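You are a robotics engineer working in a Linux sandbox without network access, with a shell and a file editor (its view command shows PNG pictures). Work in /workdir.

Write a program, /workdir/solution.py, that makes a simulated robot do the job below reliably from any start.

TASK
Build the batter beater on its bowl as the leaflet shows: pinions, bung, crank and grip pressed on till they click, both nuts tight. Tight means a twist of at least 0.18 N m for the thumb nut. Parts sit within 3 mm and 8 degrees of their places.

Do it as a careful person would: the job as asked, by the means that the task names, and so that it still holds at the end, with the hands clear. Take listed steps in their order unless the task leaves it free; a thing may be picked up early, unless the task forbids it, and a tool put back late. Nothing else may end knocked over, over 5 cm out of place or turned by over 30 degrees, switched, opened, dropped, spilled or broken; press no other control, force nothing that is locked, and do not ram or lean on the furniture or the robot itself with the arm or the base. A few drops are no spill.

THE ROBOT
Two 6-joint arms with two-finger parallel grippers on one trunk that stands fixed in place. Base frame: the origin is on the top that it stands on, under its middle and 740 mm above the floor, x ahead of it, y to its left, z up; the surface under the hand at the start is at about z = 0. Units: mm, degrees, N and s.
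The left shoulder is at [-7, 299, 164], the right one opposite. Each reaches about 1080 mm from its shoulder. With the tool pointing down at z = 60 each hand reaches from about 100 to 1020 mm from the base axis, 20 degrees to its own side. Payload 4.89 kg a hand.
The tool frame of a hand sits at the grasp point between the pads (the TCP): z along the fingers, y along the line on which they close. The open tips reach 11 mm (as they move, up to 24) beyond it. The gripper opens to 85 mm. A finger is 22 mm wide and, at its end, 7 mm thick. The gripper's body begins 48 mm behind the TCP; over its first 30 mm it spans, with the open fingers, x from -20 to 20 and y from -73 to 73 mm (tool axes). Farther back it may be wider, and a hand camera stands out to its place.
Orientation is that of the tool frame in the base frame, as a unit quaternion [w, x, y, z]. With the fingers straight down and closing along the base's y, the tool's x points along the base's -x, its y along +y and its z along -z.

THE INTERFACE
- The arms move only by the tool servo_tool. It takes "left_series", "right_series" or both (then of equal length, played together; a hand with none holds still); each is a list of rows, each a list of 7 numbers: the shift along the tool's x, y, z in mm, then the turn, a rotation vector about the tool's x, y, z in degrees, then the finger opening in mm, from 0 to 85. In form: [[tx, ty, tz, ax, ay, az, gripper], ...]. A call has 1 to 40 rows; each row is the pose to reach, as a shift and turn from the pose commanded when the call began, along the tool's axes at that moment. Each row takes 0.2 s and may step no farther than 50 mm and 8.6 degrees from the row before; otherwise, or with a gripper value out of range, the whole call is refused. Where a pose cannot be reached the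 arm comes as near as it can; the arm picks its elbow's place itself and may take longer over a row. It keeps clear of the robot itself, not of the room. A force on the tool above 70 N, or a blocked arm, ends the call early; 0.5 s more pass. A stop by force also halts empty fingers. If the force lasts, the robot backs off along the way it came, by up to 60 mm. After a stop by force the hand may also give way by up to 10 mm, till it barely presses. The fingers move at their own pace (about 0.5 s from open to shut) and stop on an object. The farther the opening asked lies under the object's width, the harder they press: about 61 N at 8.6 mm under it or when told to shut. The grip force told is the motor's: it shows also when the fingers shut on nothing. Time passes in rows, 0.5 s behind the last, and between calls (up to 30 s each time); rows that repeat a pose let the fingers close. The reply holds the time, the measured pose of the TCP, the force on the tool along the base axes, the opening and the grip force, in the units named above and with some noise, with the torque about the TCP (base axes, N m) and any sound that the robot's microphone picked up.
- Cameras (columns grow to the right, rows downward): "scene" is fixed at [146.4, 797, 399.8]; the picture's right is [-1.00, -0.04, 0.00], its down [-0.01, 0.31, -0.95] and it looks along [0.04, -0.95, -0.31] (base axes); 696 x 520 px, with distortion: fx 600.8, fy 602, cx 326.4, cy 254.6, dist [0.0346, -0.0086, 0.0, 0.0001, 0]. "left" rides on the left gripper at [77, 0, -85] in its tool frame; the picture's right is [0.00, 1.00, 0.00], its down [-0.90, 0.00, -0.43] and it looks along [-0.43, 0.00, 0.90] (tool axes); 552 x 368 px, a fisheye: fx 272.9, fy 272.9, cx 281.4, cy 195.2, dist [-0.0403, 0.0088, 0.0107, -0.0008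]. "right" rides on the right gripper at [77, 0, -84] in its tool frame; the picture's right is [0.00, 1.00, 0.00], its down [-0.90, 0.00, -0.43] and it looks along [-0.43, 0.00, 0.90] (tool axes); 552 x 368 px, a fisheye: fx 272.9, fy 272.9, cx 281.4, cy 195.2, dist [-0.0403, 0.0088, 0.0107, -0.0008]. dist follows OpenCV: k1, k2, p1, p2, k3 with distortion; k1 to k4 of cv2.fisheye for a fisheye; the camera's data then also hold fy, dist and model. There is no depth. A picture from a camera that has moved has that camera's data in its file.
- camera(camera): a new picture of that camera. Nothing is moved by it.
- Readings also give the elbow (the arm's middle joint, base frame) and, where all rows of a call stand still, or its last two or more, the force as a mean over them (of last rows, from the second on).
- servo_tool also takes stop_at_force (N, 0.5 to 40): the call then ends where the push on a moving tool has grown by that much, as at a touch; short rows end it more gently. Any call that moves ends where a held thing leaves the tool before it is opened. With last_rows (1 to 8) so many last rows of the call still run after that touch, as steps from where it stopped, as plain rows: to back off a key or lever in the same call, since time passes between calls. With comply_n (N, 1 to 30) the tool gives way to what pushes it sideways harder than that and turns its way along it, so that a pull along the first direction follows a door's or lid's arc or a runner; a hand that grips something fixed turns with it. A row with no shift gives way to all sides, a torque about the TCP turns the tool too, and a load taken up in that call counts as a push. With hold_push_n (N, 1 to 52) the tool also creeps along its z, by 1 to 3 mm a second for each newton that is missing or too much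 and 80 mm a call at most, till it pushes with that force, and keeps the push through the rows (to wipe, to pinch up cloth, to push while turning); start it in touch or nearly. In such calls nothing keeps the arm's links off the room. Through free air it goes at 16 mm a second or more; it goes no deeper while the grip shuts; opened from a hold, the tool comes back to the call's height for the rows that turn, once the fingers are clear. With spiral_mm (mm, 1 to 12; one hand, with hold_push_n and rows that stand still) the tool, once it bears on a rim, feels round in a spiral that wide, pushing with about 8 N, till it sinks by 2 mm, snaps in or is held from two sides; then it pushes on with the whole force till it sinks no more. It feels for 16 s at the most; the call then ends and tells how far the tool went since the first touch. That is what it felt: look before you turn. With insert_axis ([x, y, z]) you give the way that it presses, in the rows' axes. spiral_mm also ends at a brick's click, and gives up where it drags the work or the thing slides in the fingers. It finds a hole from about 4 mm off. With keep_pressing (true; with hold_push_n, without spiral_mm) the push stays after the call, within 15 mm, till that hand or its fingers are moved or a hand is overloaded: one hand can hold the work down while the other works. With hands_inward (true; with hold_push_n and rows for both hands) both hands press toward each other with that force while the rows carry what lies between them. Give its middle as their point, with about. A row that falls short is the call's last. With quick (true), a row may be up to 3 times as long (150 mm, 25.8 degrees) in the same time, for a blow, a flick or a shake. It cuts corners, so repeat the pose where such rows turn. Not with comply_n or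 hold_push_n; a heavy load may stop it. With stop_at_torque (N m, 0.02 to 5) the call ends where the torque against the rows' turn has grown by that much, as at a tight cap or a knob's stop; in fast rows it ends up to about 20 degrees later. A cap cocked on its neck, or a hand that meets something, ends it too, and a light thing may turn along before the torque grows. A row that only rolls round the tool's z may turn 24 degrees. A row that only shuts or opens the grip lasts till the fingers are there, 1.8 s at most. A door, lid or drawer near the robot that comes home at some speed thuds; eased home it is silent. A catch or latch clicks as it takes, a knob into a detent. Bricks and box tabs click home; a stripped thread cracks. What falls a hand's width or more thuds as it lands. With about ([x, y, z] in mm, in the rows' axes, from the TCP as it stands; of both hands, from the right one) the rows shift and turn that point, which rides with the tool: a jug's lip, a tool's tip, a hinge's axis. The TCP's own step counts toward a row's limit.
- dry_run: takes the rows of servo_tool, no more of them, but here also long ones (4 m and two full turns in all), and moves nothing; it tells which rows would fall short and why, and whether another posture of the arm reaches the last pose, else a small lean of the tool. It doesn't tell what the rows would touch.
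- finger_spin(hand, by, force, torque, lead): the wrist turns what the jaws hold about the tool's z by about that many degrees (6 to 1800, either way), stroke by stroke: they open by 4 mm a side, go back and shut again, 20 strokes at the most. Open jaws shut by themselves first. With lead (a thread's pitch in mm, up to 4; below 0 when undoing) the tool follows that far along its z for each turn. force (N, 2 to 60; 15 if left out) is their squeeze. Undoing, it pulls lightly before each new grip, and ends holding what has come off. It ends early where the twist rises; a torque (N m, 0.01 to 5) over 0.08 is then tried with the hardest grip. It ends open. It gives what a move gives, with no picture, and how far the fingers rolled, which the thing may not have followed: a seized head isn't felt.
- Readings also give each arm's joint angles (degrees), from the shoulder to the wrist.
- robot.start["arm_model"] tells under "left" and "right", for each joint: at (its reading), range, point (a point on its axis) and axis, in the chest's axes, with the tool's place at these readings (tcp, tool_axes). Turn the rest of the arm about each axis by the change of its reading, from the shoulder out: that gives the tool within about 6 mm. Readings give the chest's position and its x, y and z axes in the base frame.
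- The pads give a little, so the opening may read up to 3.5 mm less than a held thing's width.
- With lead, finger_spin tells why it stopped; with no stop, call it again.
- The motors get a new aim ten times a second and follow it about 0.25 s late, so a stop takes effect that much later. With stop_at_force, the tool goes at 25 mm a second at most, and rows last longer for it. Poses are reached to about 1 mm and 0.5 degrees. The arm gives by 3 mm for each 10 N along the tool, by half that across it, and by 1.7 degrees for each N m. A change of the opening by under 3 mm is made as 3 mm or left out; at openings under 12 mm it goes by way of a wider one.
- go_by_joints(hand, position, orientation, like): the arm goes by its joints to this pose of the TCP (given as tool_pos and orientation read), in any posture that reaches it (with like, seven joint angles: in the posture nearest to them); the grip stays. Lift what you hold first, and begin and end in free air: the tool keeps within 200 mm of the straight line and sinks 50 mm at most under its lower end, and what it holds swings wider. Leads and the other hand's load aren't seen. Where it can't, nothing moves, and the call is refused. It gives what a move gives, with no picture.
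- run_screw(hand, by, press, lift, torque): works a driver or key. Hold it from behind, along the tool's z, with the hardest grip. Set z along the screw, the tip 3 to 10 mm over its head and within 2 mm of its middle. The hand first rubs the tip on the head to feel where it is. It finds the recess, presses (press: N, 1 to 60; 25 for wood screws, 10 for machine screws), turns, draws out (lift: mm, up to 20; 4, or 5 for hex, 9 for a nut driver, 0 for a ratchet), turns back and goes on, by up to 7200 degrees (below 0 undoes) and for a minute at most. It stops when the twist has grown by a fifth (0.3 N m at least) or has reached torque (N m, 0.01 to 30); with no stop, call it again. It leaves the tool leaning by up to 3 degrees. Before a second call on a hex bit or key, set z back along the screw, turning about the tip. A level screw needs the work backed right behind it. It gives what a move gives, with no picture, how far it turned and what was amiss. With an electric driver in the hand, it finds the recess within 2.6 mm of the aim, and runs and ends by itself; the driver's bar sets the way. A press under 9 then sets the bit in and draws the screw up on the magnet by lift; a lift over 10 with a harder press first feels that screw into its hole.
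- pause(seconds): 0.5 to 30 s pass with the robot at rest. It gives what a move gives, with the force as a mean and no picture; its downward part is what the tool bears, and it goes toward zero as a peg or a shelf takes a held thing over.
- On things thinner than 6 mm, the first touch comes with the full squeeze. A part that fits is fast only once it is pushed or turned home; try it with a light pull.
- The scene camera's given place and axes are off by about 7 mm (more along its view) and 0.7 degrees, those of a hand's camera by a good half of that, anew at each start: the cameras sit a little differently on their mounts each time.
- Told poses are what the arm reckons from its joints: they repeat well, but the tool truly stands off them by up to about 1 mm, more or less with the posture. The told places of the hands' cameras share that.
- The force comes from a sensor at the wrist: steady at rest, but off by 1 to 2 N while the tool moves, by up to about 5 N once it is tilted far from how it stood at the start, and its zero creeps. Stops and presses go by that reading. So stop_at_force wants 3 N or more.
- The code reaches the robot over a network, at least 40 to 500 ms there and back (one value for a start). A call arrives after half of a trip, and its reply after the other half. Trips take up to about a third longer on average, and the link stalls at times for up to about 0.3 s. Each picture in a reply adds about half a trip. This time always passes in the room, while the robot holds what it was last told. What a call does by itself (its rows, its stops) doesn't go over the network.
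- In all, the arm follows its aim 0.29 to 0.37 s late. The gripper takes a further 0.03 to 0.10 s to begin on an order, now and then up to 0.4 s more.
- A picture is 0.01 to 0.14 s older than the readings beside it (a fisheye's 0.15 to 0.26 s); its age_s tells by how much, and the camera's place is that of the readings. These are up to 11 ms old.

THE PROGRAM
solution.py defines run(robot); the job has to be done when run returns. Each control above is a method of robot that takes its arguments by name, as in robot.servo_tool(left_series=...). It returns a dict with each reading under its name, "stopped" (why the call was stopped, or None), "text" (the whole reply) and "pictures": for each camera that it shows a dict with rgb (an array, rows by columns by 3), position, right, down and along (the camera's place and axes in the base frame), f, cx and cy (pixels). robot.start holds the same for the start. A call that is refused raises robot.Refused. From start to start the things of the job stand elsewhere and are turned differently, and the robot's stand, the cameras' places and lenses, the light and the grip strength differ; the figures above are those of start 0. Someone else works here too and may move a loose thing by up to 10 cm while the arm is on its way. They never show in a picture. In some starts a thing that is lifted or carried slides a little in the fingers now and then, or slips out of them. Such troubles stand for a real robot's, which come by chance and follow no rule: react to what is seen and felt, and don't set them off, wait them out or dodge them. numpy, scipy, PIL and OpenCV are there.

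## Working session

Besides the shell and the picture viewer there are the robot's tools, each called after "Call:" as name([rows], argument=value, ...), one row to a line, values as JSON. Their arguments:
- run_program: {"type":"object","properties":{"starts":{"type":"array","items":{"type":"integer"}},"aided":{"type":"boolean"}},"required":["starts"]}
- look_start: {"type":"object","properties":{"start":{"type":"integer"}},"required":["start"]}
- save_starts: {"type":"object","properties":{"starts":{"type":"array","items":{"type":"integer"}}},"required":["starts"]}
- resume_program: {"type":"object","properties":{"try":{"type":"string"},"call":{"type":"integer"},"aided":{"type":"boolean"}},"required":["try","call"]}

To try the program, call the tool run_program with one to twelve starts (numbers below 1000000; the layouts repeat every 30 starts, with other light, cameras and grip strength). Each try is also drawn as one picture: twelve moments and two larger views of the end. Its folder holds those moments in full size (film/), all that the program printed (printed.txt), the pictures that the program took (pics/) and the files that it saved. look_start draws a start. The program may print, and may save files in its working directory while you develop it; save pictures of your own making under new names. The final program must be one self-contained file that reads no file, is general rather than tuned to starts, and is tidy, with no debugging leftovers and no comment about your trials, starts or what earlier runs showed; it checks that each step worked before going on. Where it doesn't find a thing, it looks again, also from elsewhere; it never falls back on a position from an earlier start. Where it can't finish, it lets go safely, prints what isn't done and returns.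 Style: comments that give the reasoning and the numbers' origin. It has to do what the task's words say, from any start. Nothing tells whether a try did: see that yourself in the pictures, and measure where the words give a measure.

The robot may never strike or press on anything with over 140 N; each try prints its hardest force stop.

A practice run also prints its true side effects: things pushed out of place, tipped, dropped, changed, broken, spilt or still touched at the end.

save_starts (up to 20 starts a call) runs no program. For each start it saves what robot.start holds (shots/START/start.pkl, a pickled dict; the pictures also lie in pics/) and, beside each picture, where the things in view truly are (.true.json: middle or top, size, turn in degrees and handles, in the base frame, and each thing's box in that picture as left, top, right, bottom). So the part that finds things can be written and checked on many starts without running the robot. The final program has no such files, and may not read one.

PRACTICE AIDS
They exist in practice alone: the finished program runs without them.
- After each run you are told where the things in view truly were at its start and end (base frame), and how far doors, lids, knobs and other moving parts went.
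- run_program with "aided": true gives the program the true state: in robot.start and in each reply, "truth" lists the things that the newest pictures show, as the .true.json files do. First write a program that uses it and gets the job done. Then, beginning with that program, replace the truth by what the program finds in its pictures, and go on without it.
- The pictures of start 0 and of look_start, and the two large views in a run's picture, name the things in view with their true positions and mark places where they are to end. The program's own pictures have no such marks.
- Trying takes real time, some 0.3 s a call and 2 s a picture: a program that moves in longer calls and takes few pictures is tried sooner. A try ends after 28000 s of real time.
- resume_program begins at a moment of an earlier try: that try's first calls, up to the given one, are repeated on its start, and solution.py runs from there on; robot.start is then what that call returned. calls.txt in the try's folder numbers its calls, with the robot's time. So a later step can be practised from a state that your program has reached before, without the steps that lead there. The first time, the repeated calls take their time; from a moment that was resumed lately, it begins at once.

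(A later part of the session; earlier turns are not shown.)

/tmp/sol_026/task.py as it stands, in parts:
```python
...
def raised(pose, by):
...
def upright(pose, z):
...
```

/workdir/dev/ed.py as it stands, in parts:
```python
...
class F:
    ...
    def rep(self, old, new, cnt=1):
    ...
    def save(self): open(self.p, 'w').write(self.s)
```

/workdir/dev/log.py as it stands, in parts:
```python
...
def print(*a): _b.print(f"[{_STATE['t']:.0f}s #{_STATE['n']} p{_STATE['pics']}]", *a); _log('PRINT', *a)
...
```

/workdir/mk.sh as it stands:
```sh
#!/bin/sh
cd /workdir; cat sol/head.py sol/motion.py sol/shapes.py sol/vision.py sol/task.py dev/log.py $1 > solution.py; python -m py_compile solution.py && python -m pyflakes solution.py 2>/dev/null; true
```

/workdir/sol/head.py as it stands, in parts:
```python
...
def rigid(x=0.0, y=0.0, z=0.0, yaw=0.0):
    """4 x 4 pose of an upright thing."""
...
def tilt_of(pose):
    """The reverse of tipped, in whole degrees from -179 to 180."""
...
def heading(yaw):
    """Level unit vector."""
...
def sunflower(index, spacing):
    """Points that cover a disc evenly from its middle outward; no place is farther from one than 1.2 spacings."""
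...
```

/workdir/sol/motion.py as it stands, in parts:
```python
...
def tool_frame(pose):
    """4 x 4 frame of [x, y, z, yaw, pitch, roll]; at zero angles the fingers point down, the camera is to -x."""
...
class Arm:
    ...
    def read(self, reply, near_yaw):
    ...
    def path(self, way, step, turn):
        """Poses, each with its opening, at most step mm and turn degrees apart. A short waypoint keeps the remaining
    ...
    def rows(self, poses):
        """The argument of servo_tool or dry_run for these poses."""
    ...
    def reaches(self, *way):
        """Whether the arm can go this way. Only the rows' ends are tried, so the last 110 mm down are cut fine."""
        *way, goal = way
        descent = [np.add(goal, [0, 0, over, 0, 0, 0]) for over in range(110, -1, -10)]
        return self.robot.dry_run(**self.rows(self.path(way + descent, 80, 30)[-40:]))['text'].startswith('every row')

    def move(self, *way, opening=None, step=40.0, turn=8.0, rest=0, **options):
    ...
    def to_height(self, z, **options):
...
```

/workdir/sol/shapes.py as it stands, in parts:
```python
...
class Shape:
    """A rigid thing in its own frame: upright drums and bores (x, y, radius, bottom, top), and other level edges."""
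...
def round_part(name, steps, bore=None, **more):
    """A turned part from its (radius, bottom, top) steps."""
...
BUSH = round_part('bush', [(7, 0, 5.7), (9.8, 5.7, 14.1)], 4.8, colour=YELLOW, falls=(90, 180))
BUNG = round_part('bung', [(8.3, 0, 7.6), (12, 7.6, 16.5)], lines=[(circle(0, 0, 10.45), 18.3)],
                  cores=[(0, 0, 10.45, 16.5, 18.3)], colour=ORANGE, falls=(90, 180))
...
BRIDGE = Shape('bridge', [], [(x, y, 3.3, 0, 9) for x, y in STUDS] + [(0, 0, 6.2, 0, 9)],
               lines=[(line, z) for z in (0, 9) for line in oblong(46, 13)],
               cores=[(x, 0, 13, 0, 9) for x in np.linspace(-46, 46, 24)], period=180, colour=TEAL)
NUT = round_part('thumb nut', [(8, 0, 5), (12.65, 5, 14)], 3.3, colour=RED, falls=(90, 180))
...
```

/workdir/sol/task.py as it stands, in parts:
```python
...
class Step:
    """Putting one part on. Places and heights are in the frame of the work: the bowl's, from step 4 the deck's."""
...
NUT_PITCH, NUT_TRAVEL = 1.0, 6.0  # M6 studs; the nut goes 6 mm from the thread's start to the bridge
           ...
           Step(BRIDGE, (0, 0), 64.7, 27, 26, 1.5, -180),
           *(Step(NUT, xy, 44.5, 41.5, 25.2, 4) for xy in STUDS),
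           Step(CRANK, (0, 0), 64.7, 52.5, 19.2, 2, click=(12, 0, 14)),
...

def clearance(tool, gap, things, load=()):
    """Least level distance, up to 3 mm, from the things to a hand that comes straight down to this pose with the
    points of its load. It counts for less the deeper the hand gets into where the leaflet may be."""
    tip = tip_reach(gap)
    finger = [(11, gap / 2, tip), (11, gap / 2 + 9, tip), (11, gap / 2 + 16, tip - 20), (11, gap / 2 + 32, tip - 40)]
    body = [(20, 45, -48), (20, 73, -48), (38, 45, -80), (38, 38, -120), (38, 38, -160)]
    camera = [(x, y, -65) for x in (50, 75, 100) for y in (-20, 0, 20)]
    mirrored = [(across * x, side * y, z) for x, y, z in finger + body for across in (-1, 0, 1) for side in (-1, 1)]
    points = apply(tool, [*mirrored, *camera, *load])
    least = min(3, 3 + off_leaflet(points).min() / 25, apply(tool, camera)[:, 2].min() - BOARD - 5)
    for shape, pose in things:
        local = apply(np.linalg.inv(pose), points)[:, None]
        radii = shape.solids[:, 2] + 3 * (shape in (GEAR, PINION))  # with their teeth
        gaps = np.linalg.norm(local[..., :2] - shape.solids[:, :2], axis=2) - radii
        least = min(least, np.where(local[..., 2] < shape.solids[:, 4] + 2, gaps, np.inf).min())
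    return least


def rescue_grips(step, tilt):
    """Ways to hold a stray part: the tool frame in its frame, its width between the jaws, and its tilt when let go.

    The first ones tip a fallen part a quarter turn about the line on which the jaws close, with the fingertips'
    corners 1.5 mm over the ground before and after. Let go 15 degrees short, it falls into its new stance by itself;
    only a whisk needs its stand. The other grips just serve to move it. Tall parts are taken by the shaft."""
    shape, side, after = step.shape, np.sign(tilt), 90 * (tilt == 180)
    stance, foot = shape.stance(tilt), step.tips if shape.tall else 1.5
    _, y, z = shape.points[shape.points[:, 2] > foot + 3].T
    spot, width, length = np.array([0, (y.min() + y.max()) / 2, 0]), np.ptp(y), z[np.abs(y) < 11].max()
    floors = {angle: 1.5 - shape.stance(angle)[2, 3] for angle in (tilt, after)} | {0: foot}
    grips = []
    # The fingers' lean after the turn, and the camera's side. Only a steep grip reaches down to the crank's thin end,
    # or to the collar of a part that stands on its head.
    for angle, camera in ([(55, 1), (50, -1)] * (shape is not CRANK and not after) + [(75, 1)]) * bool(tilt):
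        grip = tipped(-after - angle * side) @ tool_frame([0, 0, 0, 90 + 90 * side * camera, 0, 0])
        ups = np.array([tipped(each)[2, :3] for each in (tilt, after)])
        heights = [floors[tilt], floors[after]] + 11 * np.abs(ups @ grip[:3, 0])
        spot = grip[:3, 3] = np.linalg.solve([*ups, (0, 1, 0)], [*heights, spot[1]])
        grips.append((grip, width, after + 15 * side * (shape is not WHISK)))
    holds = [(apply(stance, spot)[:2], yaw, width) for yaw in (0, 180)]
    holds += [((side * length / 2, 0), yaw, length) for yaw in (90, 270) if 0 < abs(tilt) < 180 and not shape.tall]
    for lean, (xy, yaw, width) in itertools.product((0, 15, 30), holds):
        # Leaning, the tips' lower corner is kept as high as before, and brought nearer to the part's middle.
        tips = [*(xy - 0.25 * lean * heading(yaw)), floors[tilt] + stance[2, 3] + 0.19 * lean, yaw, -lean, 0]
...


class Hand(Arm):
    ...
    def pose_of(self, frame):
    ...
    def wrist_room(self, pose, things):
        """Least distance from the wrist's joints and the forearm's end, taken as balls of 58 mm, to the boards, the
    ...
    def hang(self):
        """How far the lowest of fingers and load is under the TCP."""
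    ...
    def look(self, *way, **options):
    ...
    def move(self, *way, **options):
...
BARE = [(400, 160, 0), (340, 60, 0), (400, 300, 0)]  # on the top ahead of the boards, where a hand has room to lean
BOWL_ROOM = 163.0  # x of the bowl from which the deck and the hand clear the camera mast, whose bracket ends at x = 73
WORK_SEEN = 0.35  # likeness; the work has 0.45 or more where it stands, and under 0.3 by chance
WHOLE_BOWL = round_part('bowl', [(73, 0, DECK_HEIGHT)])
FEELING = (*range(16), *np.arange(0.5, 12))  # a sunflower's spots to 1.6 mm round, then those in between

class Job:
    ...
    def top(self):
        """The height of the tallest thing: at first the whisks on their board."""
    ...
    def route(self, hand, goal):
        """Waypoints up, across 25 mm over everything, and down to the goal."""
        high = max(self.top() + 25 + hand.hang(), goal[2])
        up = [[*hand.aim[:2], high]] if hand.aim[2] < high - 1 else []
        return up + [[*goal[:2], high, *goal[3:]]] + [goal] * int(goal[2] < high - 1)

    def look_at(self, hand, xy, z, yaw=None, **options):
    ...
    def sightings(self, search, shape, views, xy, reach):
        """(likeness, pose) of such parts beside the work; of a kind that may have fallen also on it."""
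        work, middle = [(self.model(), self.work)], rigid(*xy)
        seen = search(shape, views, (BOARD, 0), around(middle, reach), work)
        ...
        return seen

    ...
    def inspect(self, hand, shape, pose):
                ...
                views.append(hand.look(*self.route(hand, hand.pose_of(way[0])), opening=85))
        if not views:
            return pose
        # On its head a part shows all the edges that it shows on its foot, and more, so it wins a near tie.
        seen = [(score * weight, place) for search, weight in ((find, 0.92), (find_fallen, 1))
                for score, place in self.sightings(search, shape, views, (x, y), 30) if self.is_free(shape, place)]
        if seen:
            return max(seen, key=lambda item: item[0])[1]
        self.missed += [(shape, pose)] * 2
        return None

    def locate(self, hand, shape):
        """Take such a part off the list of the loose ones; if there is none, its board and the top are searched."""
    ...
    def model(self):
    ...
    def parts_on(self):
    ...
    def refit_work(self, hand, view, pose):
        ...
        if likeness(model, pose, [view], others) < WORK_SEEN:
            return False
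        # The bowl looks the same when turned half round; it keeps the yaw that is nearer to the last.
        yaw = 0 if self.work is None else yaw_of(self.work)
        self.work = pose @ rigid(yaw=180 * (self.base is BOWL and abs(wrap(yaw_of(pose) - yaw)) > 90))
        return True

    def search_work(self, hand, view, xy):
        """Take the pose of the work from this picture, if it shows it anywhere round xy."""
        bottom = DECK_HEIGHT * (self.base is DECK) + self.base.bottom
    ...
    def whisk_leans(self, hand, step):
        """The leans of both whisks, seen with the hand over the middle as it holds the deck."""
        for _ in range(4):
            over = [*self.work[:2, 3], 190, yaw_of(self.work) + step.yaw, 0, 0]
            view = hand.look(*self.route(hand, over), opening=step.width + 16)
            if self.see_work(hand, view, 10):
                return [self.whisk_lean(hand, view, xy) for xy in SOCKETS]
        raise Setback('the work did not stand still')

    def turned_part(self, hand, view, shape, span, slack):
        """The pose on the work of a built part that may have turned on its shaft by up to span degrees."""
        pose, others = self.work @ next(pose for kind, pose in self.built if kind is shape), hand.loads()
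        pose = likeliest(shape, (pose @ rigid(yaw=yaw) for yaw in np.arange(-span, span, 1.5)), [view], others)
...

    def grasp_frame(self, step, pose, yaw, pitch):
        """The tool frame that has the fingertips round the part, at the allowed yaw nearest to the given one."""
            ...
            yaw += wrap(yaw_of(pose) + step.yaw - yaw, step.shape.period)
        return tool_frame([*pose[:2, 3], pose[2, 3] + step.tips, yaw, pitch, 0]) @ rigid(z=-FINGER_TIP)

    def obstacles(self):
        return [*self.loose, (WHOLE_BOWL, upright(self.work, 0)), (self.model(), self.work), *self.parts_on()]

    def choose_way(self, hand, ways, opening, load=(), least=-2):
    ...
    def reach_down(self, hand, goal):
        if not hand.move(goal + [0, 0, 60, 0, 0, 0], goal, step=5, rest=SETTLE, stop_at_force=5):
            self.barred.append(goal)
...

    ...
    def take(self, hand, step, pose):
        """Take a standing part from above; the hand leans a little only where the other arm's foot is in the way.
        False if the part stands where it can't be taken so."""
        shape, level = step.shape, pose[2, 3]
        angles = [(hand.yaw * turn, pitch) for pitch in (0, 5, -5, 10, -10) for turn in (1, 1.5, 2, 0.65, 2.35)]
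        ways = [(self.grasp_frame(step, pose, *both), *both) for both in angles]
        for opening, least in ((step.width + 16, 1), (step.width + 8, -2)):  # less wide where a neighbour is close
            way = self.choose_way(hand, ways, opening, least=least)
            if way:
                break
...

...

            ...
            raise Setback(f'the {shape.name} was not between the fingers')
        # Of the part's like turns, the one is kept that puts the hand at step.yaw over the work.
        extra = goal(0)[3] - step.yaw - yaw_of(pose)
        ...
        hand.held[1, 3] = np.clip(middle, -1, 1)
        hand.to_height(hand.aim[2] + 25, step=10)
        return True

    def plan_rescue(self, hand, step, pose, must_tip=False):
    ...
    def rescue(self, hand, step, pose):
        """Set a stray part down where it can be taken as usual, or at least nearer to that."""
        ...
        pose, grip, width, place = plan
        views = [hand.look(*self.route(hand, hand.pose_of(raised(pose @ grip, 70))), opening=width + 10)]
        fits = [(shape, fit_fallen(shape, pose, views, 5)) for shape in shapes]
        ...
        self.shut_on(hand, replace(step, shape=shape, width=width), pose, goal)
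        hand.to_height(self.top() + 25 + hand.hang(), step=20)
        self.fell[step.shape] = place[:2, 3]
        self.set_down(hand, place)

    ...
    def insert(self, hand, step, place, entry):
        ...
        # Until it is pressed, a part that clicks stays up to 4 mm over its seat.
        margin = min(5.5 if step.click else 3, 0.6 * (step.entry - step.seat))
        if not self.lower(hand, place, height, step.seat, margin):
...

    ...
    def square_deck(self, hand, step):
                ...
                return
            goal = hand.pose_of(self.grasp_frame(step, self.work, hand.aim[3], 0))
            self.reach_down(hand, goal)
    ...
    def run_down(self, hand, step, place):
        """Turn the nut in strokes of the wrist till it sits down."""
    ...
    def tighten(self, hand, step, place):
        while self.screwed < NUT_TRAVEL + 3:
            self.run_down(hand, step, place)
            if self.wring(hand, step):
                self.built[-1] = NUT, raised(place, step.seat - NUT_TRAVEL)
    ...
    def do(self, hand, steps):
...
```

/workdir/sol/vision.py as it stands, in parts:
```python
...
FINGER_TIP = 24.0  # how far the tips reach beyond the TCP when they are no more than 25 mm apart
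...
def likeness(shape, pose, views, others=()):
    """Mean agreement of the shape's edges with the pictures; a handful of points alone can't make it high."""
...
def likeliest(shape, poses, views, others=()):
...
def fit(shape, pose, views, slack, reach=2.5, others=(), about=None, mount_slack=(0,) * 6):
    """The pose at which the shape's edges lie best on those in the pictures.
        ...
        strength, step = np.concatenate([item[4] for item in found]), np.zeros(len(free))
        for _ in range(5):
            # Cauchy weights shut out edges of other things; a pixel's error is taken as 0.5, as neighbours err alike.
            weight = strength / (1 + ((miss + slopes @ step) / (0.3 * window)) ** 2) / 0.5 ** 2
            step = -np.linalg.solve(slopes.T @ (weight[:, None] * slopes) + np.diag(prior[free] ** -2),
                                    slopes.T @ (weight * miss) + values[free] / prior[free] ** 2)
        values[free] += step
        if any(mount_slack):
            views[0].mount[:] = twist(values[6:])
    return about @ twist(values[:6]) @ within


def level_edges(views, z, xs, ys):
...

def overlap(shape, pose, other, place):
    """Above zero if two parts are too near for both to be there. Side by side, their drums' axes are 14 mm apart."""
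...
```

```bash
cd /workdir && python - <<'E'
import glob,re,numpy as np,collections
H=collections.defaultdict(list); P=collections.defaultdict(list)
for d in sorted(glob.glob('runs/06[023]_start*')+glob.glob('runs/04[45]_start*')):
    try: L=open(d+'/log.txt').read().split('\n')
    except: continue
    name=None
    for i,l in enumerate(L):
        if l.startswith('===='): name=l[5:].split(' (')[0]; k=0; ins=False
        if l.startswith('-- insert'): ins=True;k=0
        if l.startswith('  lined') and ins:
            if k: P[name].append(round(float(l.split(' z ')[1])-2,1))
            k+=1
        m=re.match(r'\* inserted (.*) height (\S+) seat (\S+)',l)
        if m: H[m[1],m[3]].append((float(m[2]),'s'*('STOP' in L[i-1])))
for k,v in H.items():
    print(k,' '.join(f'{a}{b}' for a,b in sorted(v)[-26:]), 'min',min(v)); print('    misses',np.percentile(P[k[0]] or [0],[0,5,25,50,75,100]), len(P[k[0]]))
print(sorted(P['thumb nut']))
E
```

```text
('whisk', '4.5') 4.2s 4.2s 4.3s 4.4s 4.4s 4.4s 4.4s 4.4s 4.4s 4.4s 4.5s 4.5s 4.5s 4.6s 4.6s 4.6s 4.6s 4.6s 4.6s 4.7s 4.7s 4.7s 4.7s 4.8s 4.8s 5.1s min (3.2, 's')
    misses [15.9  16.01 16.6  18.4  18.55 18.7 ] 23
('deck', '93.5') 93.3s 93.3s 93.4s 93.5s 93.5s 93.6s 93.6s 93.7s 93.7s 93.7s 93.8s 93.8s 93.9s 93.9s 94.0s 94.0s 94.0s 94.0s 94.2s 94.2s 94.2s 94.3s 94.3s 94.4s 94.4s 94.6s min (93.1, 's')
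    misses [115.8   116.005 116.4   116.55  116.725 118.3  ] 28
('bush', '-5.5') -4.2s -4.2s -4.2s -4.2s -4.2s -4.2s -4.0s -4.0s -4.0s -3.9s -3.9s -3.9s -3.9s -3.9s -3.8s -3.6s -3.6s -3.4s -3.4s -3.4s -3.4s -3.3s -3.3s -3.2s -2.8s -2.5s min (-6.0, 's')
    misses [-0.4    0.255  9.625 10.    10.2   11.   ] 58
('bung', '-7') -5.7s -5.6s -5.5s -5.4s -5.2s -5.1s -5.1s -5.1s -5.1s -5.1s -5.1s -4.9s -4.9s -4.8s -4.8s -4.8s -4.8s -4.7s -4.6s -4.6s -4.1s -4.1s min (-5.7, 's')
    misses [-2.5   -2.395 -1.975 -1.55  -1.2   -0.5  ] 42
('washer', '0') -0.2s 0.0s 0.2s 0.3s 0.5s 0.6s 0.6s 0.7s 0.8s 0.8s 0.9s 0.9s 1.1s 1.2s 1.2s 1.3s 1.3s 1.4s 1.5s 1.9s 1.9s 2.2s min (-0.2, 's')
    misses [19.8   20.4   21.125 21.8   22.4   23.7  ] 70
('drive gear', '8.7') 7.5s 7.7s 7.9s 7.9s 7.9s 8.0s 8.0s 8.1s 8.1s 8.1s 8.2s 8.4s 8.4s 8.5s 8.5s 8.6s 8.7s 8.8s 8.9s 8.9s 9.2s 9.6s min (7.5, 's')
    misses [20.4 20.4 20.4 20.4 20.4 20.4] 1
('pinion', '8.5') 11.1s 11.1s 11.2s 11.2s 11.3s 11.3s 11.3s 11.3s 11.4s 11.4s 11.4s 11.4s 11.6s 11.6s 11.9s 11.9s 12.0s 12.0s 12.1s 12.1s 12.3s 12.3s 12.4s 12.5s 12.6s 12.7s min (10.0, 's')
    misses [18.7   19.085 19.875 20.3   20.825 21.1  ] 8
('post', '0') -0.2s -0.2s -0.2s -0.1s -0.1s -0.0s -0.0s 0.0s -0.0s 0.1s 0.1s 0.2s 0.2s 0.3s 0.3s 0.3s 0.3s 0.4s 0.5s 0.5s 0.6s 0.7s 0.7s 0.8s 0.9s 1.1s min (-2.3, '')
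    misses [31.7 32.1 32.9 42.7 43.2 44. ] 41
('bridge', '27') 27.3s 27.5s 27.7s 27.7s 27.7s 28.1s 28.1s 28.3s 28.4s 28.5s 28.5s 28.6s 28.6s 28.6s 28.7s 29.0s 29.0s 29.0s 29.2s 29.3s 29.5s min (27.3, 's')
    misses [34.5   34.675 35.25  35.6   36.55  46.6  ] 6
('thumb nut', '41.5') 42.3s 42.3s 42.3s 42.4s 42.4s 42.4s 42.4s 42.5s 42.5s 42.6s 42.6s 42.6s 42.6s 42.7s 42.7s 42.7s 42.8s 42.8s 42.8s 43.0s 43.0s 43.0s 43.1s 43.1s 43.2s 43.3s min (40.3, '')
    misses [43.3  43.4  43.6  44.15 45.2  47.5 ] 80
('crank', '52.5') 53.4s 54.0s 54.0s 54.0s 54.2s 54.2s 54.3s 54.3s 54.3s 54.4s 54.4s 54.4s 54.4s 54.4s 54.5s 54.5s 54.5s 54.9s 55.1s 55.3s 55.4s min (53.4, 's')
    misses [63.3   63.3   63.3   63.6   64.125 64.8  ] 4
('grip', '61') 61.5s 61.7s 61.9s 61.9s 62.2s 62.2s 62.3s 62.3s 62.3s 62.4s 62.5s 62.6s 62.6s 62.8s 62.9s 63.0s 63.1s 63.2s 63.2s 63.3s 63.5s min (61.5, 's')
    misses [73.4  73.52 74.15 74.9  75.1  75.3 ] 7
[43.3, 43.3, 43.3, 43.4, 43.4, 43.4, 43.4, 43.4, 43.5, 43.5, 43.5, 43.5, 43.5, 43.5, 43.5, 43.5, 43.5, 43.5, 43.6, 43.6, 43.6, 43.6, 43.6, 43.6, 43.6, 43.6, 43.6, 43.7, 43.7, 43.7, 43.7, 43.8, 43.8, 43.8, 43.9, 43.9, 43.9, 43.9, 44.1, 44.1, 44.2, 44.2, 44.2, 44.2, 44.2, 44.3, 44.4, 44.5, 44.5, 44.5, 44.5, 44.5, 44.6, 44.6, 44.8, 45.1, 45.1, 45.1, 45.2, 45.2, 45.2, 45.3, 45.3, 45.3, 45.4, 45.5, 45.6, 45.8, 45.9, 45.9, 46.1, 46.2, 46.2, 46.3, 46.3, 46.4, 46.6, 47.1, 47.2, 47.5]
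```

```bash
cd /workdir && python - <<'E'
import glob,re,numpy as np,collections
for name in ('washer','bung','post (46','post (-46'):
  out=[]
  for d in sorted(glob.glob('runs/06[023]_start*')):
    for b in open(d+'/log.txt').read().split('====')[1:]:
        if b.startswith(' '+name) and '* inserted' in b:
            ls=re.findall(r'lined (\[.*?\]) miss (\[.*?\])',b.split('-- insert')[1]); f=lambda s:np.array(s.strip('[]').split(),float)
            q=f(ls[-1][0])+f(ls[-1][1])-f(ls[0][0]); out.append((len(ls),*q.round(1)))
  print(name,' '.join(f'{n}:({x},{y})' for n,x,y in out), np.mean(out,0).round(2))
E
```

```text
washer 2:(-0.2,0.4) 1:(0.4,-0.1) 1:(-0.1,0.2) 5:(-0.6,0.1) 1:(-0.2,0.9) 2:(0.2,1.0) 4:(0.4,0.3) 4:(0.1,1.2) 7:(-0.1,1.1) 4:(0.5,-0.1) 1:(-0.2,0.6) 2:(-0.1,0.4) 7:(-0.4,0.9) 1:(-0.0,0.1) 2:(-0.3,0.5) 2:(-0.2,0.1) 7:(-0.2,1.2) 4:(0.5,0.5) 2:(0.0,0.2) 2:(-0.1,0.3) 2:(-0.5,0.2) 2:(0.1,0.6) [ 2.95 -0.05  0.48]
bung 1:(0.1,0.0) 1:(0.5,-0.5) 2:(-0.1,0.1) 1:(0.1,-0.1) 1:(-0.1,-0.1) 1:(-0.4,-0.0) 1:(0.2,-0.0) 2:(-0.1,0.3) 2:(-0.3,-0.1) 2:(-0.3,0.2) 7:(-0.2,0.8) 1:(-0.1,0.0) 1:(-0.2,0.4) 1:(0.5,-0.2) 1:(0.0,0.1) 3:(0.2,-0.9) 1:(0.0,0.0) 1:(-0.2,-0.2) 7:(-0.3,1.0) 1:(0.1,0.2) 25:(-0.2,0.5) 1:(0.2,-0.1) [ 2.91 -0.03  0.06]
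post (46 1:(-0.0,-0.2) 1:(0.0,0.0) 1:(0.1,-0.2) 1:(0.2,0.0) 1:(0.2,0.2) 2:(-0.2,0.2) 1:(1.0,0.5) 1:(-0.0,-0.1) 1:(-0.1,-0.0) 1:(-0.0,-0.0) 1:(0.1,-0.1) 1:(0.1,-0.1) 1:(-0.0,-0.3) 1:(0.1,0.1) 2:(0.4,1.2) 1:(0.7,-0.1) 1:(0.2,0.1) 2:(-0.2,0.2) 2:(-0.1,0.2) 2:(-0.4,0.5) 1:(0.0,0.2) 2:(-0.2,0.6) [1.27 0.09 0.13]
post (-46 3:(-1.0,1.2) 2:(-0.3,0.2) 1:(-0.2,0.9) 2:(-1.0,0.8) 7:(-0.2,1.2) 2:(-0.4,0.9) 5:(0.4,0.8) 2:(-0.4,0.2) 1:(-0.1,0.3) 2:(-0.1,0.2) 4:(0.1,1.3) 2:(-0.0,0.2) 1:(-0.3,0.1) 1:(-0.2,0.2) 2:(-0.7,0.5) 1:(0.2,0.2) 2:(-0.5,0.1) 2:(-0.3,0.3) 2:(-0.6,1.1) 3:(-0.7,-0.0) 2:(-0.1,0.1) 8:(-1.4,1.9) [ 2.59 -0.35  0.58]
```

```bash
cd /workdir/dev && python - <<'E'
from ed import F
f = F('sol/motion.py')
f.rep('''        """Whether the arm can go this way. Only the rows' ends are tried, so the last 110 mm down are cut fine."""
        *way, goal = way
        descent = [np.add(goal, [0, 0, over, 0, 0, 0]) for over in range(110, -1, -10)]
        return self.robot.dry_run(**self.rows(self.path(way + descent, 80, 30)[-40:]))['text'].startswith('every row')
''', '''        """Whether the arm can go this way. Only the rows' ends are tried, so the last leg, down, is cut fine."""
        *way, last, goal = self.aim, *way
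        poses = self.path([*way, *np.linspace(last, goal, 20)], 80, 30)
        return self.robot.dry_run(**self.rows(poses[-40:]))['text'].startswith('every row')
''')
f.save()

f = F('sol/shapes.py')
f.s += '''STAND = round_part('whisk stand', [(10, 0, 14)])
BRACKET = Shape('bracket', [(x, 0, 29, 93, 103) for x in range(-45, 46, 15)])  # of the robot's mast, in the base frame
'''
f.save()

f = F('sol/vision.py')
f.rep('''def overlap(shape, pose, other, place):''', '''def foot_or_head(shape, pose, views):
    """The pose of a part with a collar that seems to stand upright: from above, its outline is the same on its head.
    There the head's likeness is well over the given share of the foot's, and on its foot well under."""
    share = {BUSH: 0.9, BUNG: 0.8, NUT: 0.68}[shape]
    starts = (likeliest(shape, (rigid(*sunflower(i, 0.5)) @ start for i in range(40)), views)
              for start in (pose, pose @ shape.stance(180)))
    foot, head = (fit(shape, start, views, (1, 1, 0, 0, 0, 0)) for start in starts)
    return head if likeness(shape, head, views) > share * likeness(shape, foot, views) else foot


def overlap(shape, pose, other, place):''')
f.save()

f = F('sol/task.py')
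f.rep("Step(NUT, xy, 44.5, 41.5, 25.2, 4)", "Step(NUT, xy, 46, 41.5, 25.2, 4)")
f.rep("margin = min(5.5 if step.click else 3, 0.6", "margin = min(5.5 if step.click else 3.8, 0.6")
f.rep("FEELING = (*range(16), *np.arange(0.5, 12))  # a sunflower's spots to 1.6 mm round, then those in between",
      "FEELING = (*range(16), *np.arange(0.5, 12), *range(16, 26))  # a sunflower's spots to 1.6 mm, between them, to 2.1 mm")
f.rep('''def clearance(tool, gap, things, load=()):''', '''def above(pose, rise):
    """The hand's pose so much higher: plumb over it, but back along the fingers beside the mast's bracket."""
    x, y, z = tool_frame(pose)[:3, 2] * [1, 1, 1 / min(rise + 1e-9, 110)]
    beside = pose[0] < 110 and abs(pose[1]) < 80 and pose[2] < 60
    return np.add(pose, [beside * x / z, beside * y / z, rise, 0, 0, 0])


def clearance(tool, gap, things, load=()):''')
f.rep('''    x, y, z = tool_frame(pose)[:3, 2] * [1, 1, 1 / min(rise + 1e-9, 110)]
    beside = pose[0] < 110 and abs(pose[1]) < 80 and pose[2] < 60
    return np.add(pose, [beside * x / z, beside * y / z, rise, 0, 0, 0])
''', '''    along = tool_frame(pose)[:3, 2]
    slanting = min(rise, BRACKET.top) if pose[0] < 110 and abs(pose[1]) < 85 and pose[2] < 60 else 0
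    return np.add(pose, [*(slanting * along[:2] / along[2]), rise, 0, 0, 0])
''')
f.rep("itertools.product((0, 15, 30), holds)", "itertools.product((0, 15, 30, 45), holds)")
f.rep('''        up = [[*hand.aim[:2], high]] if hand.aim[2] < high - 1 else []
        return up + [[*goal[:2], high, *goal[3:]]] + [goal] * int(goal[2] < high - 1)
''', '''        up = [above(hand.aim, high - hand.aim[2])] if hand.aim[2] < high - 1 else []
        return up + [above(goal, high - goal[2])] + [goal] * int(goal[2] < high - 1)
''')
f.rep("work, middle = [(self.model(), self.work)], rigid(*xy)", "work, middle = [(self.model(), self.work), (BRACKET, rigid())], rigid(*xy)")
f.rep('''        if not views:
            return pose
''', '''        if len(views) < 2:
            return pose
''')
f.rep('''    def grasp_frame(self, step, pose, yaw, pitch):''', '''    def grasp_frame(self, step, pose, yaw, pitch=0, shift=0):''')
f.rep('''        return tool_frame([*pose[:2, 3], pose[2, 3] + step.tips, yaw, pitch, 0]) @ rigid(z=-FINGER_TIP)
''', '''        xy = pose[:2, 3] + shift * heading(yaw)
        return tool_frame([*xy, pose[2, 3] + step.tips, yaw, pitch, 0]) @ rigid(z=-FINGER_TIP)
''')
f.rep("self.grasp_frame(step, self.work, hand.aim[3], 0)", "self.grasp_frame(step, self.work, hand.aim[3])")
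f.rep('''        return [*self.loose, (WHOLE_BOWL, upright(self.work, 0)), (self.model(), self.work), *self.parts_on()]
''', '''        work = [(WHOLE_BOWL, upright(self.work, 0)), (self.model(), self.work), *self.parts_on()]
        return work + self.loose + [(STAND, rigid(*place)) for place in self.stands]
''')
f.rep("hand.move(goal + [0, 0, 60, 0, 0, 0], goal, step=5", "hand.move(above(goal, 60), goal, step=5")
f.rep('''        """Take a standing part from above; the hand leans a little only where the other arm's foot is in the way.
        False if the part stands where it can't be taken so."""
        shape, level = step.shape, pose[2, 3]
        angles = [(hand.yaw * turn, pitch) for pitch in (0, 5, -5, 10, -10) for turn in (1, 1.5, 2, 0.65, 2.35)]
        ways = [(self.grasp_frame(step, pose, *both), *both) for both in angles]
''', '''        """Take a standing part from above; the hand leans a little only where the other arm's foot is in the way.
        Gives the part's pose if it can't be taken so."""
        shape, level = step.shape, pose[2, 3]
        shifts = (0, 24, -24) if shape is BRIDGE else (0,)  # along it, where something stands beside its middle
        manners = [(hand.yaw * turn, pitch, shift)
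                   for pitch in (0, 5, -5, 10, -10) for turn in (1, 1.5, 2, 0.65, 2.35) for shift in shifts]
        ways = [(self.grasp_frame(step, pose, *manner), *manner) for manner in manners]
''')
f.rep('''        else:
            return False

        def goal(over):
            return hand.pose_of(raised(self.grasp_frame(step, pose, *way[1:]), over))

        views = [hand.look(*self.route(hand, goal(70)), opening=opening)]
''', '''        else:
            return pose

        def goal():
            return hand.pose_of(self.grasp_frame(step, pose, *way[1:]))

        views = [hand.look(*self.route(hand, above(goal(), 70)), opening=opening)]
''')
f.rep("goal(0)", "goal()", 3)
f.rep('''        # Of the part's like turns,''', '''        if shape in self.fell and 180 in shape.falls:
            stance = foot_or_head(shape, upright(pose, level), views)
            if tilt_of(stance):
                return stance
        # Of the part's like turns,''')
f.rep('''        hand.to_height(hand.aim[2] + 25, step=10)
        return True
''', '''        hand.move(above(hand.aim, 25), step=10)
        return None
''')
f.rep("self.route(hand, hand.pose_of(raised(pose @ grip, 70)))", "self.route(hand, above(hand.pose_of(pose @ grip), 70))")
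f.rep("        hand.to_height(self.top() + 25 + hand.hang(), step=20)\n", "        hand.move(above(hand.aim, self.top() + 25 + hand.hang() - hand.aim[2]), step=20)\n")
f.rep('''        for _ in range(4):
            pose = self.locate(hand, step.shape)
            try:
                if not tilt_of(pose) and self.take(hand, step, pose):
                    return
                self.rescue(hand, step, pose)
            except Setback:
                self.loose = []
                hand.to_height(hand.aim[2] + 45, step=15)
''', '''        for _ in range(5):
            pose = self.locate(hand, step.shape)
            try:
                stray = pose if tilt_of(pose) else self.take(hand, step, pose)
                if stray is None:
                    return
                self.rescue(hand, step, stray)
            except Setback:
                self.loose = []
                hand.move(above(hand.aim, 45), step=15)
''')
f.rep('''        while self.screwed < NUT_TRAVEL + 3:
            self.run_down(hand, step, place)
''', '''        for _ in range(4):  # the strokes may also have ended at a stiff place in the thread
            self.run_down(hand, step, place)
''')
f.rep("BOWL_ROOM = 163.0  # x of the bowl from which the deck and the hand clear the camera mast, whose bracket ends at x = 73",
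      "BOWL_ROOM = 163.0  # x of the bowl from which the deck and the hand clear the mast's bracket")
f.save()
E
cd /workdir && awk 'length>120{print FILENAME": "FNR}' sol/*.py; ./mk.sh; python dev/resume.py 63 90 55 <<'E'
job.fell[BUSH] = left.pose[:2]
job.stands = [(192, 245, 10), (192, 155, 10)]
job.do(left, job.to_do[:1])
E
```

```text
picture was call 169
```

Call:
resume_program(try="063_start90", call=167, aided=true)

```text
start 90: the program ran to its end; ended at 594 s after 920 calls; force stops 0; side effects: none; picture: runs/064_start90/film.png
truly, at the start (base frame, mm): whisking bowl middle [153.0, -13.0, 44.0], turned -88.0 degrees; wire whisk head middle [192.0, 245.0, 64.0], turned -90.0 degrees; wire whisk head middle [192.0, 155.0, 64.0], turned -90.0 degrees; gear deck middle [52.0, 200.0, 39.0], turned -90.0 degrees; beater bush middle [5.0, -164.0, 17.0], turned -90.0 degrees; bridge post middle [121.0, -164.0, 24.0], turned -90.0 degrees; beater bush middle [5.0, -230.0, 17.0], turned -90.0 degrees; bridge post middle [121.0, -230.0, 24.0], turned -90.0 degrees; gear washer middle [121.0, -296.0, 15.0], turned -90.0 degrees; drive gear middle [188.0, -168.0, 38.0], turned -90.0 degrees; gear bridge middle [262.0, 200.0, 15.0], turned 0.0 degrees; small pinion middle [63.0, -164.0, 15.0], turned -90.0 degrees; thumb nut middle [5.0, -296.0, 17.0], turned -90.0 degrees; small pinion middle [63.0, -230.0, 15.0], turned -90.0 degrees; thumb nut middle [63.0, -296.0, 17.0], turned -90.0 degrees; beater crank middle [258.0, -204.0, 22.0], turned -90.0 degrees
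truly, at the end (base frame, mm): whisking bowl middle [167.0, -12.0, 44.0], turned -88.0 degrees; wire whisk head middle [165.0, 22.0, 59.0], turned -88.0 degrees; gear deck middle [167.0, -11.0, 109.0], turned -87.0 degrees; beater bush middle [39.0, -45.0, 7.0], turned 55.0 degrees; bridge post middle [121.0, -164.0, 24.0], turned -90.0 degrees; beater bush middle [165.0, 22.0, 95.0], turned -87.0 degrees; bridge post middle [121.0, -230.0, 24.0], turned -90.0 degrees; gear washer middle [121.0, -296.0, 15.0], turned -90.0 degrees; drive gear middle [188.0, -168.0, 38.0], turned -90.0 degrees; gear bridge middle [262.0, 200.0, 15.0], turned 0.0 degrees; small pinion middle [63.0, -164.0, 15.0], turned -90.0 degrees; thumb nut middle [5.0, -296.0, 17.0], turned -90.0 degrees; small pinion middle [63.0, -230.0, 15.0], turned -90.0 degrees; thumb nut middle [63.0, -296.0, 17.0], turned -90.0 degrees; beater crank middle [258.0, -204.0, 22.0], turned -90.0 degrees; crank grip middle [185.0, -238.0, 27.0], turned -90.0 degrees
[361s #115 p4] Trying again: the hand found no way to the bush.
[394s #230 p8] Trying again: the hand found no way to the bush.
[427s #345 p12] Trying again: the hand found no way to the bush.
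[463s #460 p16] Trying again: the hand found no way to the bush.
[494s #575 p20] Trying again: the hand found no way to the bush.
[529s #690 p24] Trying again: the hand found no way to the bush.
[562s #805 p28] Trying again: the hand found no way to the bush.
Traceback (most recent call last):
  File "solution.py", line 1705, in run
    try: _resumed(_Spy(robot))
         ~~~~~~~~^^^^^^^^^^^^^
  File "solution.py", line 1701, in _resumed
    job.do(left, job.to_do[:1])
    ~~~~~~^^^^^^^^^^^^^^^^^^^^^
  File "solution.py", line 1561, in do
    place, self.screwed = persist(8, self.put_on, hand, step), 0.0
                          ~~~~~~~^^^^^^^^^^^^^^^^^^^^^^^^^^^^
  File "solution.py", line 795, in persist
    raise Trouble(setback) from None
<run_path>.Trouble: the hand found no way to the bush
```

```bash
cd /workdir; awk '/====/{c++} c==1' runs/064_start90/log.txt | cut -c1-130 | uniq -c | sed "s/the arm would meet the robot's body/BODY/" | head -110
```

```text
      1 ==== bush (0, -34) t=0 #0
      1   l 331s #1 [159.1, -127.4, 214.8, -90.0, -0.0, 0.0] err [0.1, -0.3, -0.2, 0.0, -0.0, 0.0] F [0.5, -0.4, -0.3] Mz 0.0 gap 60.5 0.0
      1   pic p000 #2
      1   l 333s #3 [58.9, -127.1, 215.0, -90.0, -0.0, 0.0] err [-0.1, 0.0, 0.0, 0.0, -0.0, 0.0] F [1.0, -0.6, 0.1] Mz 0.01 gap 60.5 0.1 {
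      1   pic p001 #4
      1   l 335s #5 [104.0, -181.9, 214.9, -90.0, -0.0, 0.0] err [0.0, 0.2, -0.1, 0.0, -0.0, 0.0] F [-0.2, -0.1, -0.4] Mz 0.0 gap 60.5 0.1
      1   pic p002 #6
      1 * survey post [120.9, -230.9, 10.0] 0 t0 | post [120.9, -164.5, 10.0] 0 t0 | bush [38.4, -45.7, 0.0] 0 t0 | crank [258.3, -180.5, 
      1 -- inspect bush p3 [38.0, -46.0, 7.0] t0
      1   dry  17: BODY; short by 6.0 mm and 0.0 degr
      1   dry every row is in reach
      1 * grasp [-58.5  -0. ] at [ 38. -46. 137.]
      1   l 350s #9 [38.3, -45.6, 136.8, -58.4, -0.1, 0.1] err [-0.1, 0.1, -0.2, 0.1, -0.1, 0.1] F [0.5, -0.5, 0.3] Mz 0.02 gap 85.2 0.0 {
      1   pic p003 #10
      3   dry  4: BODY; short by 0.0 mm and 10.0 degr
      1   no way
      3   dry  4: BODY; short by 0.0 mm and 10.0 degr
      1   no way
      1 * inspected p4 [38.0, -46.0, 7.0] t0 [([39.0, -45.0, 7.0], 55.0, 0), ([165.0, 22.0, 95.0], -87.0, 0)]
      1 -- take
      1   dry  4: BODY; short by 0.0 mm and 10.0 degr
      1   dry  4: BODY; short by 0.0 mm and 7.0 degre
      1   dry  4: BODY; short by 1.0 mm and 4.0 degre
      1   dry  4: BODY; short by 1.0 mm and 6.0 degre
      1   dry  4: BODY; short by 1.0 mm and 10.0 degr
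      1   dry  5: BODY; short by 6.0 mm and 20.0 degr
      1   dry  4: BODY; short by 1.0 mm and 5.0 degre
      1   dry  4: BODY; short by 2.0 mm and 11.0 degr
      1   dry  4: BODY; short by 0.0 mm and 10.0 degr
      1   no way
      1   dry  4: BODY; short by 0.0 mm and 10.0 degr
      1   dry  4: BODY; short by 0.0 mm and 7.0 degre
      1   dry  4: BODY; short by 1.0 mm and 4.0 degre
      1   dry  4: BODY; short by 1.0 mm and 6.0 degre
      1   dry  4: BODY; short by 1.0 mm and 10.0 degr
      1   dry  5: BODY; short by 6.0 mm and 20.0 degr
      1   dry  4: BODY; short by 1.0 mm and 5.0 degre
      1   dry  4: BODY; short by 2.0 mm and 11.0 degr
      1   dry  4: BODY; short by 0.0 mm and 10.0 degr
      1   no way
      1 -- rescue
      3   dry  3: BODY; short by 0.0 mm and 22.0 degr
      1   dry  3: BODY; short by 0.0 mm and 20.0 degr
      1   no way
      1   dry  3: BODY; short by 0.0 mm and 20.0 degr
      3   dry  3: BODY; short by 0.0 mm and 22.0 degr
      1   no way
      1   dry  4: BODY; short by 2.0 mm and 10.0 degr
      1   dry  4: BODY; short by 1.0 mm and 3.0 degre
      1   dry  5: BODY; short by 4.0 mm and 13.0 degr
      1   dry  8: BODY; short by 9.0 mm and 0.0 degre
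      1   no way
      1   dry  4: BODY; short by 1.0 mm and 3.0 degre
      1   dry  5: BODY; short by 4.0 mm and 13.0 degr
      1   dry  8: BODY; short by 9.0 mm and 0.0 degre
      1   dry  4: BODY; short by 2.0 mm and 10.0 degr
      1   no way
      1   dry  4: BODY; short by 5.0 mm and 13.0 degr
      1   dry  5: BODY; short by 12.0 mm and 24.0 deg
      1   dry  5: BODY; short by 13.0 mm and 20.0 deg
      1   dry  17: BODY; short by 3.0 mm and 0.0 degr
      1   no way
      1   dry  5: BODY; short by 12.0 mm and 24.0 deg
      1   dry  5: BODY; short by 13.0 mm and 20.0 deg
      1   dry  17: BODY; short by 3.0 mm and 0.0 degr
      1   dry  4: BODY; short by 5.0 mm and 13.0 degr
      1   no way
      1   dry  4: BODY; short by 14.0 mm and 23.0 deg
      1   dry  4: BODY; short by 12.0 mm and 18.0 deg
      1   dry  4: BODY; short by 6.0 mm and 8.0 degre
      1   dry  6: BODY; short by 5.0 mm and 5.0 degre
      1   dry  20: BODY; short by 6.0 mm and 0.0 degr
      1   dry  21: BODY; short by 9.0 mm and 0.0 degr
      1   no way
      1   dry  4: BODY; short by 6.0 mm and 8.0 degre
      1   dry  6: BODY; short by 5.0 mm and 5.0 degre
      1   dry  20: BODY; short by 6.0 mm and 0.0 degr
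      1   dry  21: BODY; short by 9.0 mm and 0.0 degr
      1   dry  4: BODY; short by 14.0 mm and 23.0 deg
      1   dry  4: BODY; short by 12.0 mm and 18.0 deg
      1   no way
      3   dry  3: BODY; short by 0.0 mm and 22.0 degr
      1   dry  3: BODY; short by 0.0 mm and 20.0 degr
      1   dry  5: BODY; short by 0.0 mm and 20.0 degr
      1   dry  4: BODY; short by 0.0 mm and 9.0 degre
      1   no way
      1   dry  3: BODY; short by 0.0 mm and 20.0 degr
      3   dry  3: BODY; short by 0.0 mm and 22.0 degr
      1   dry  5: BODY; short by 0.0 mm and 20.0 degr
      1   dry  4: BODY; short by 0.0 mm and 9.0 degre
      1   no way
      1   dry  4: BODY; short by 2.0 mm and 10.0 degr
      1   dry  4: BODY; short by 1.0 mm and 3.0 degre
      1   dry  5: BODY; short by 4.0 mm and 13.0 degr
      1   dry  8: BODY; short by 9.0 mm and 0.0 degre
      1   no way
      1   dry  4: BODY; short by 1.0 mm and 3.0 degre
      1   dry  5: BODY; short by 4.0 mm and 13.0 degr
      1   dry  8: BODY; short by 9.0 mm and 0.0 degre
      1   dry  4: BODY; short by 2.0 mm and 10.0 degr
      1   no way
      1   dry  4: BODY; short by 5.0 mm and 13.0 degr
      1   dry  5: BODY; short by 12.0 mm and 24.0 deg
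      1   dry  5: BODY; short by 13.0 mm and 20.0 deg
      1   dry  17: BODY; short by 3.0 mm and 0.0 degr
      1   dry  4: BODY; short by 6.0 mm and 17.0 degr
      1   dry  20: BODY; short by 4.0 mm and 0.0 degr
      1   no way
      1   dry  5: BODY; short by 12.0 mm and 24.0 deg
      1   dry  5: BODY; short by 13.0 mm and 20.0 deg
```

```bash
cd /workdir; python dev/resume.py 63 90 55 <<'E'
left.move([110, -130, 215, -90, 0, 0], opening=30)
def tr(x, y, yaw, lean):
    tips = [*((x, y) - 0.25 * lean * heading(yaw)), 1.5 + 0.19 * abs(lean), yaw, -lean, 0]
    g = left.pose_of(tool_frame(tips) @ rigid(z=-24))
    way = job.route(left, g); *w, last, goal = left.aim, *way
    poses = left.path([*w, *np.linspace(last, goal, 20)], 80, 30)
    t = robot.dry_run(**left.rows(poses))['text']
    import re
    m = re.findall(r'row (\d+).*?short by (\S+) mm and (\S+)', t)
    return 'OK' if t.startswith('every row') else f'{len(poses)-int(m[0][0])}:{m[0][1]}' if m else t[:80], round(float(clearance(tool_frame(g), 30, job.obstacles()))), round(float(left.wrist_room(g, job.obstacles())))
for lean, yaws in ((30, (-60, -90, -120)), (45, (-45, -60, -75, -90, -105, -120)), (55, (-60, -75, -90, -120)), (65, (-60, -90)), (-30, (-240, -265, 85)), (-45, (-240, -265, 85))):
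    print(lean, [(yaw, *tr(38.4, -45.7, yaw, lean)) for yaw in yaws])
for x, y in ((38, -60), (38, -75), (70, -45), (70, -70), (0, -70)):
    print(x, y, [(lean, yaw, *tr(x, y, yaw, lean)[:2]) for lean in (0, 15, 30, 45) for yaw in (-90, -120)])
E
```

```text
picture was call 169
```

Call:
resume_program(try="063_start90", call=167, aided=true)

```text
start 90: the program ran to its end; ended at 337 s after 62 calls; force stops 0; side effects: none; picture: runs/065_start90/film.png
truly, at the start (base frame, mm): whisking bowl middle [153.0, -13.0, 44.0], turned -88.0 degrees; wire whisk head middle [192.0, 245.0, 64.0], turned -90.0 degrees; wire whisk head middle [192.0, 155.0, 64.0], turned -90.0 degrees; gear deck middle [52.0, 200.0, 39.0], turned -90.0 degrees; beater bush middle [5.0, -164.0, 17.0], turned -90.0 degrees; bridge post middle [121.0, -164.0, 24.0], turned -90.0 degrees; beater bush middle [5.0, -230.0, 17.0], turned -90.0 degrees; bridge post middle [121.0, -230.0, 24.0], turned -90.0 degrees; gear washer middle [121.0, -296.0, 15.0], turned -90.0 degrees; drive gear middle [188.0, -168.0, 38.0], turned -90.0 degrees; gear bridge middle [262.0, 200.0, 15.0], turned 0.0 degrees; small pinion middle [63.0, -164.0, 15.0], turned -90.0 degrees; thumb nut middle [5.0, -296.0, 17.0], turned -90.0 degrees; small pinion middle [63.0, -230.0, 15.0], turned -90.0 degrees; thumb nut middle [63.0, -296.0, 17.0], turned -90.0 degrees; beater crank middle [258.0, -204.0, 22.0], turned -90.0 degrees
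truly, at the end (base frame, mm): whisking bowl middle [167.0, -12.0, 44.0], turned -88.0 degrees; wire whisk head middle [169.0, -45.0, 59.0], turned -87.0 degrees; gear deck middle [167.0, -11.0, 109.0], turned -87.0 degrees; beater bush middle [169.0, -45.0, 95.0], turned 12.0 degrees; bridge post middle [121.0, -164.0, 24.0], turned -90.0 degrees; beater bush middle [165.0, 22.0, 95.0], turned -87.0 degrees; bridge post middle [121.0, -230.0, 24.0], turned -90.0 degrees; gear washer middle [121.0, -296.0, 15.0], turned -90.0 degrees; drive gear middle [188.0, -168.0, 38.0], turned -90.0 degrees; gear bridge middle [262.0, 200.0, 15.0], turned 0.0 degrees; small pinion middle [63.0, -164.0, 15.0], turned -90.0 degrees; thumb nut middle [5.0, -296.0, 17.0], turned -90.0 degrees; small pinion middle [63.0, -230.0, 15.0], turned -90.0 degrees; thumb nut middle [63.0, -296.0, 17.0], turned -90.0 degrees; beater crank middle [258.0, -204.0, 22.0], turned -90.0 degrees; crank grip middle [185.0, -238.0, 27.0], turned -90.0 degrees
[332s #4 p0] 30 [(-60, '3:6.0', -18, 43), (-90, '4:7.0', -2, 74), (-120, '5:10.0', 3, 86)]
[332s #10 p0] 45 [(-45, '1:12.0', -29, 28), (-60, '2:5.0', -18, 60), (-75, '3:4.0', -8, 74), (-90, '3:9.0', 3, 74), (-105, '4:4.0', 3, 72), (-120, '4:9.0', 3, 68)]
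[332s #14 p0] 55 [(-60, '1:10.0', -18, 51), (-75, '2:6.0', -5, 52), (-90, '19:8.0', 3, 51), (-120, '3:13.0', 3, 48)]
[332s #16 p0] 65 [(-60, '19:17.0', -18, 40), (-90, '19:54.0', 3, 58)]
[332s #19 p0] -30 [(-240, '3:6.0', -18, 43), (-265, '19:5.0', -6, 67), (85, '21:6.0', 3, 80)]
[332s #22 p0] -45 [(-240, '2:5.0', -18, 60), (-265, '19:4.0', -13, 74), (85, '22:13.0', -13, 73)]
[332s #30 p0] 38 -60 [(0, -90, '5:5.0', -11), (0, -120, '11:6.0', -5), (15, -90, '3:3.0', -2), (15, -120, '16:4.0', 3), (30, -90, '2:3.0', 3), (30, -120, '4:3.0', 3), (45, -90, '1:7.0', 3), (45, -120, '3:5.0', 3)]
[332s #38 p0] 38 -75 [(0, -90, 'OK', -2), (0, -120, '0:6.0', -10), (15, -90, 'OK', 3), (15, -120, '13:11.0', 3), (30, -90, 'OK', 3), (30, -120, 'OK', 3), (45, -90, 'OK', 3), (45, -120, 'OK', 3)]
[332s #46 p0] 70 -45 [(0, -90, '0:7.0', -46), (0, -120, '3:9.0', -26), (15, -90, 'OK', -36), (15, -120, '2:10.0', 0), (30, -90, 'OK', -23), (30, -120, '2:6.0', 1), (45, -90, 'OK', -10), (45, -120, '0:11.0', 0)]
[332s #54 p0] 70 -70 [(0, -90, 'OK', -28), (0, -120, 'OK', -38), (15, -90, 'OK', -14), (15, -120, 'OK', 2), (30, -90, 'OK', 0), (30, -120, 'OK', 3), (45, -90, 'OK', 3), (45, -120, 'OK', 3)]
[332s #62 p0] 0 -70 [(0, -90, '14:4.0', 3), (0, -120, '14:4.0', 3), (15, -90, '10:7.0', 3), (15, -120, '19:22.0', 3), (30, -90, 'OK', 3), (30, -120, '2:4.0', 3), (45, -90, 'OK', 3), (45, -120, '1:7.0', 3)]
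```

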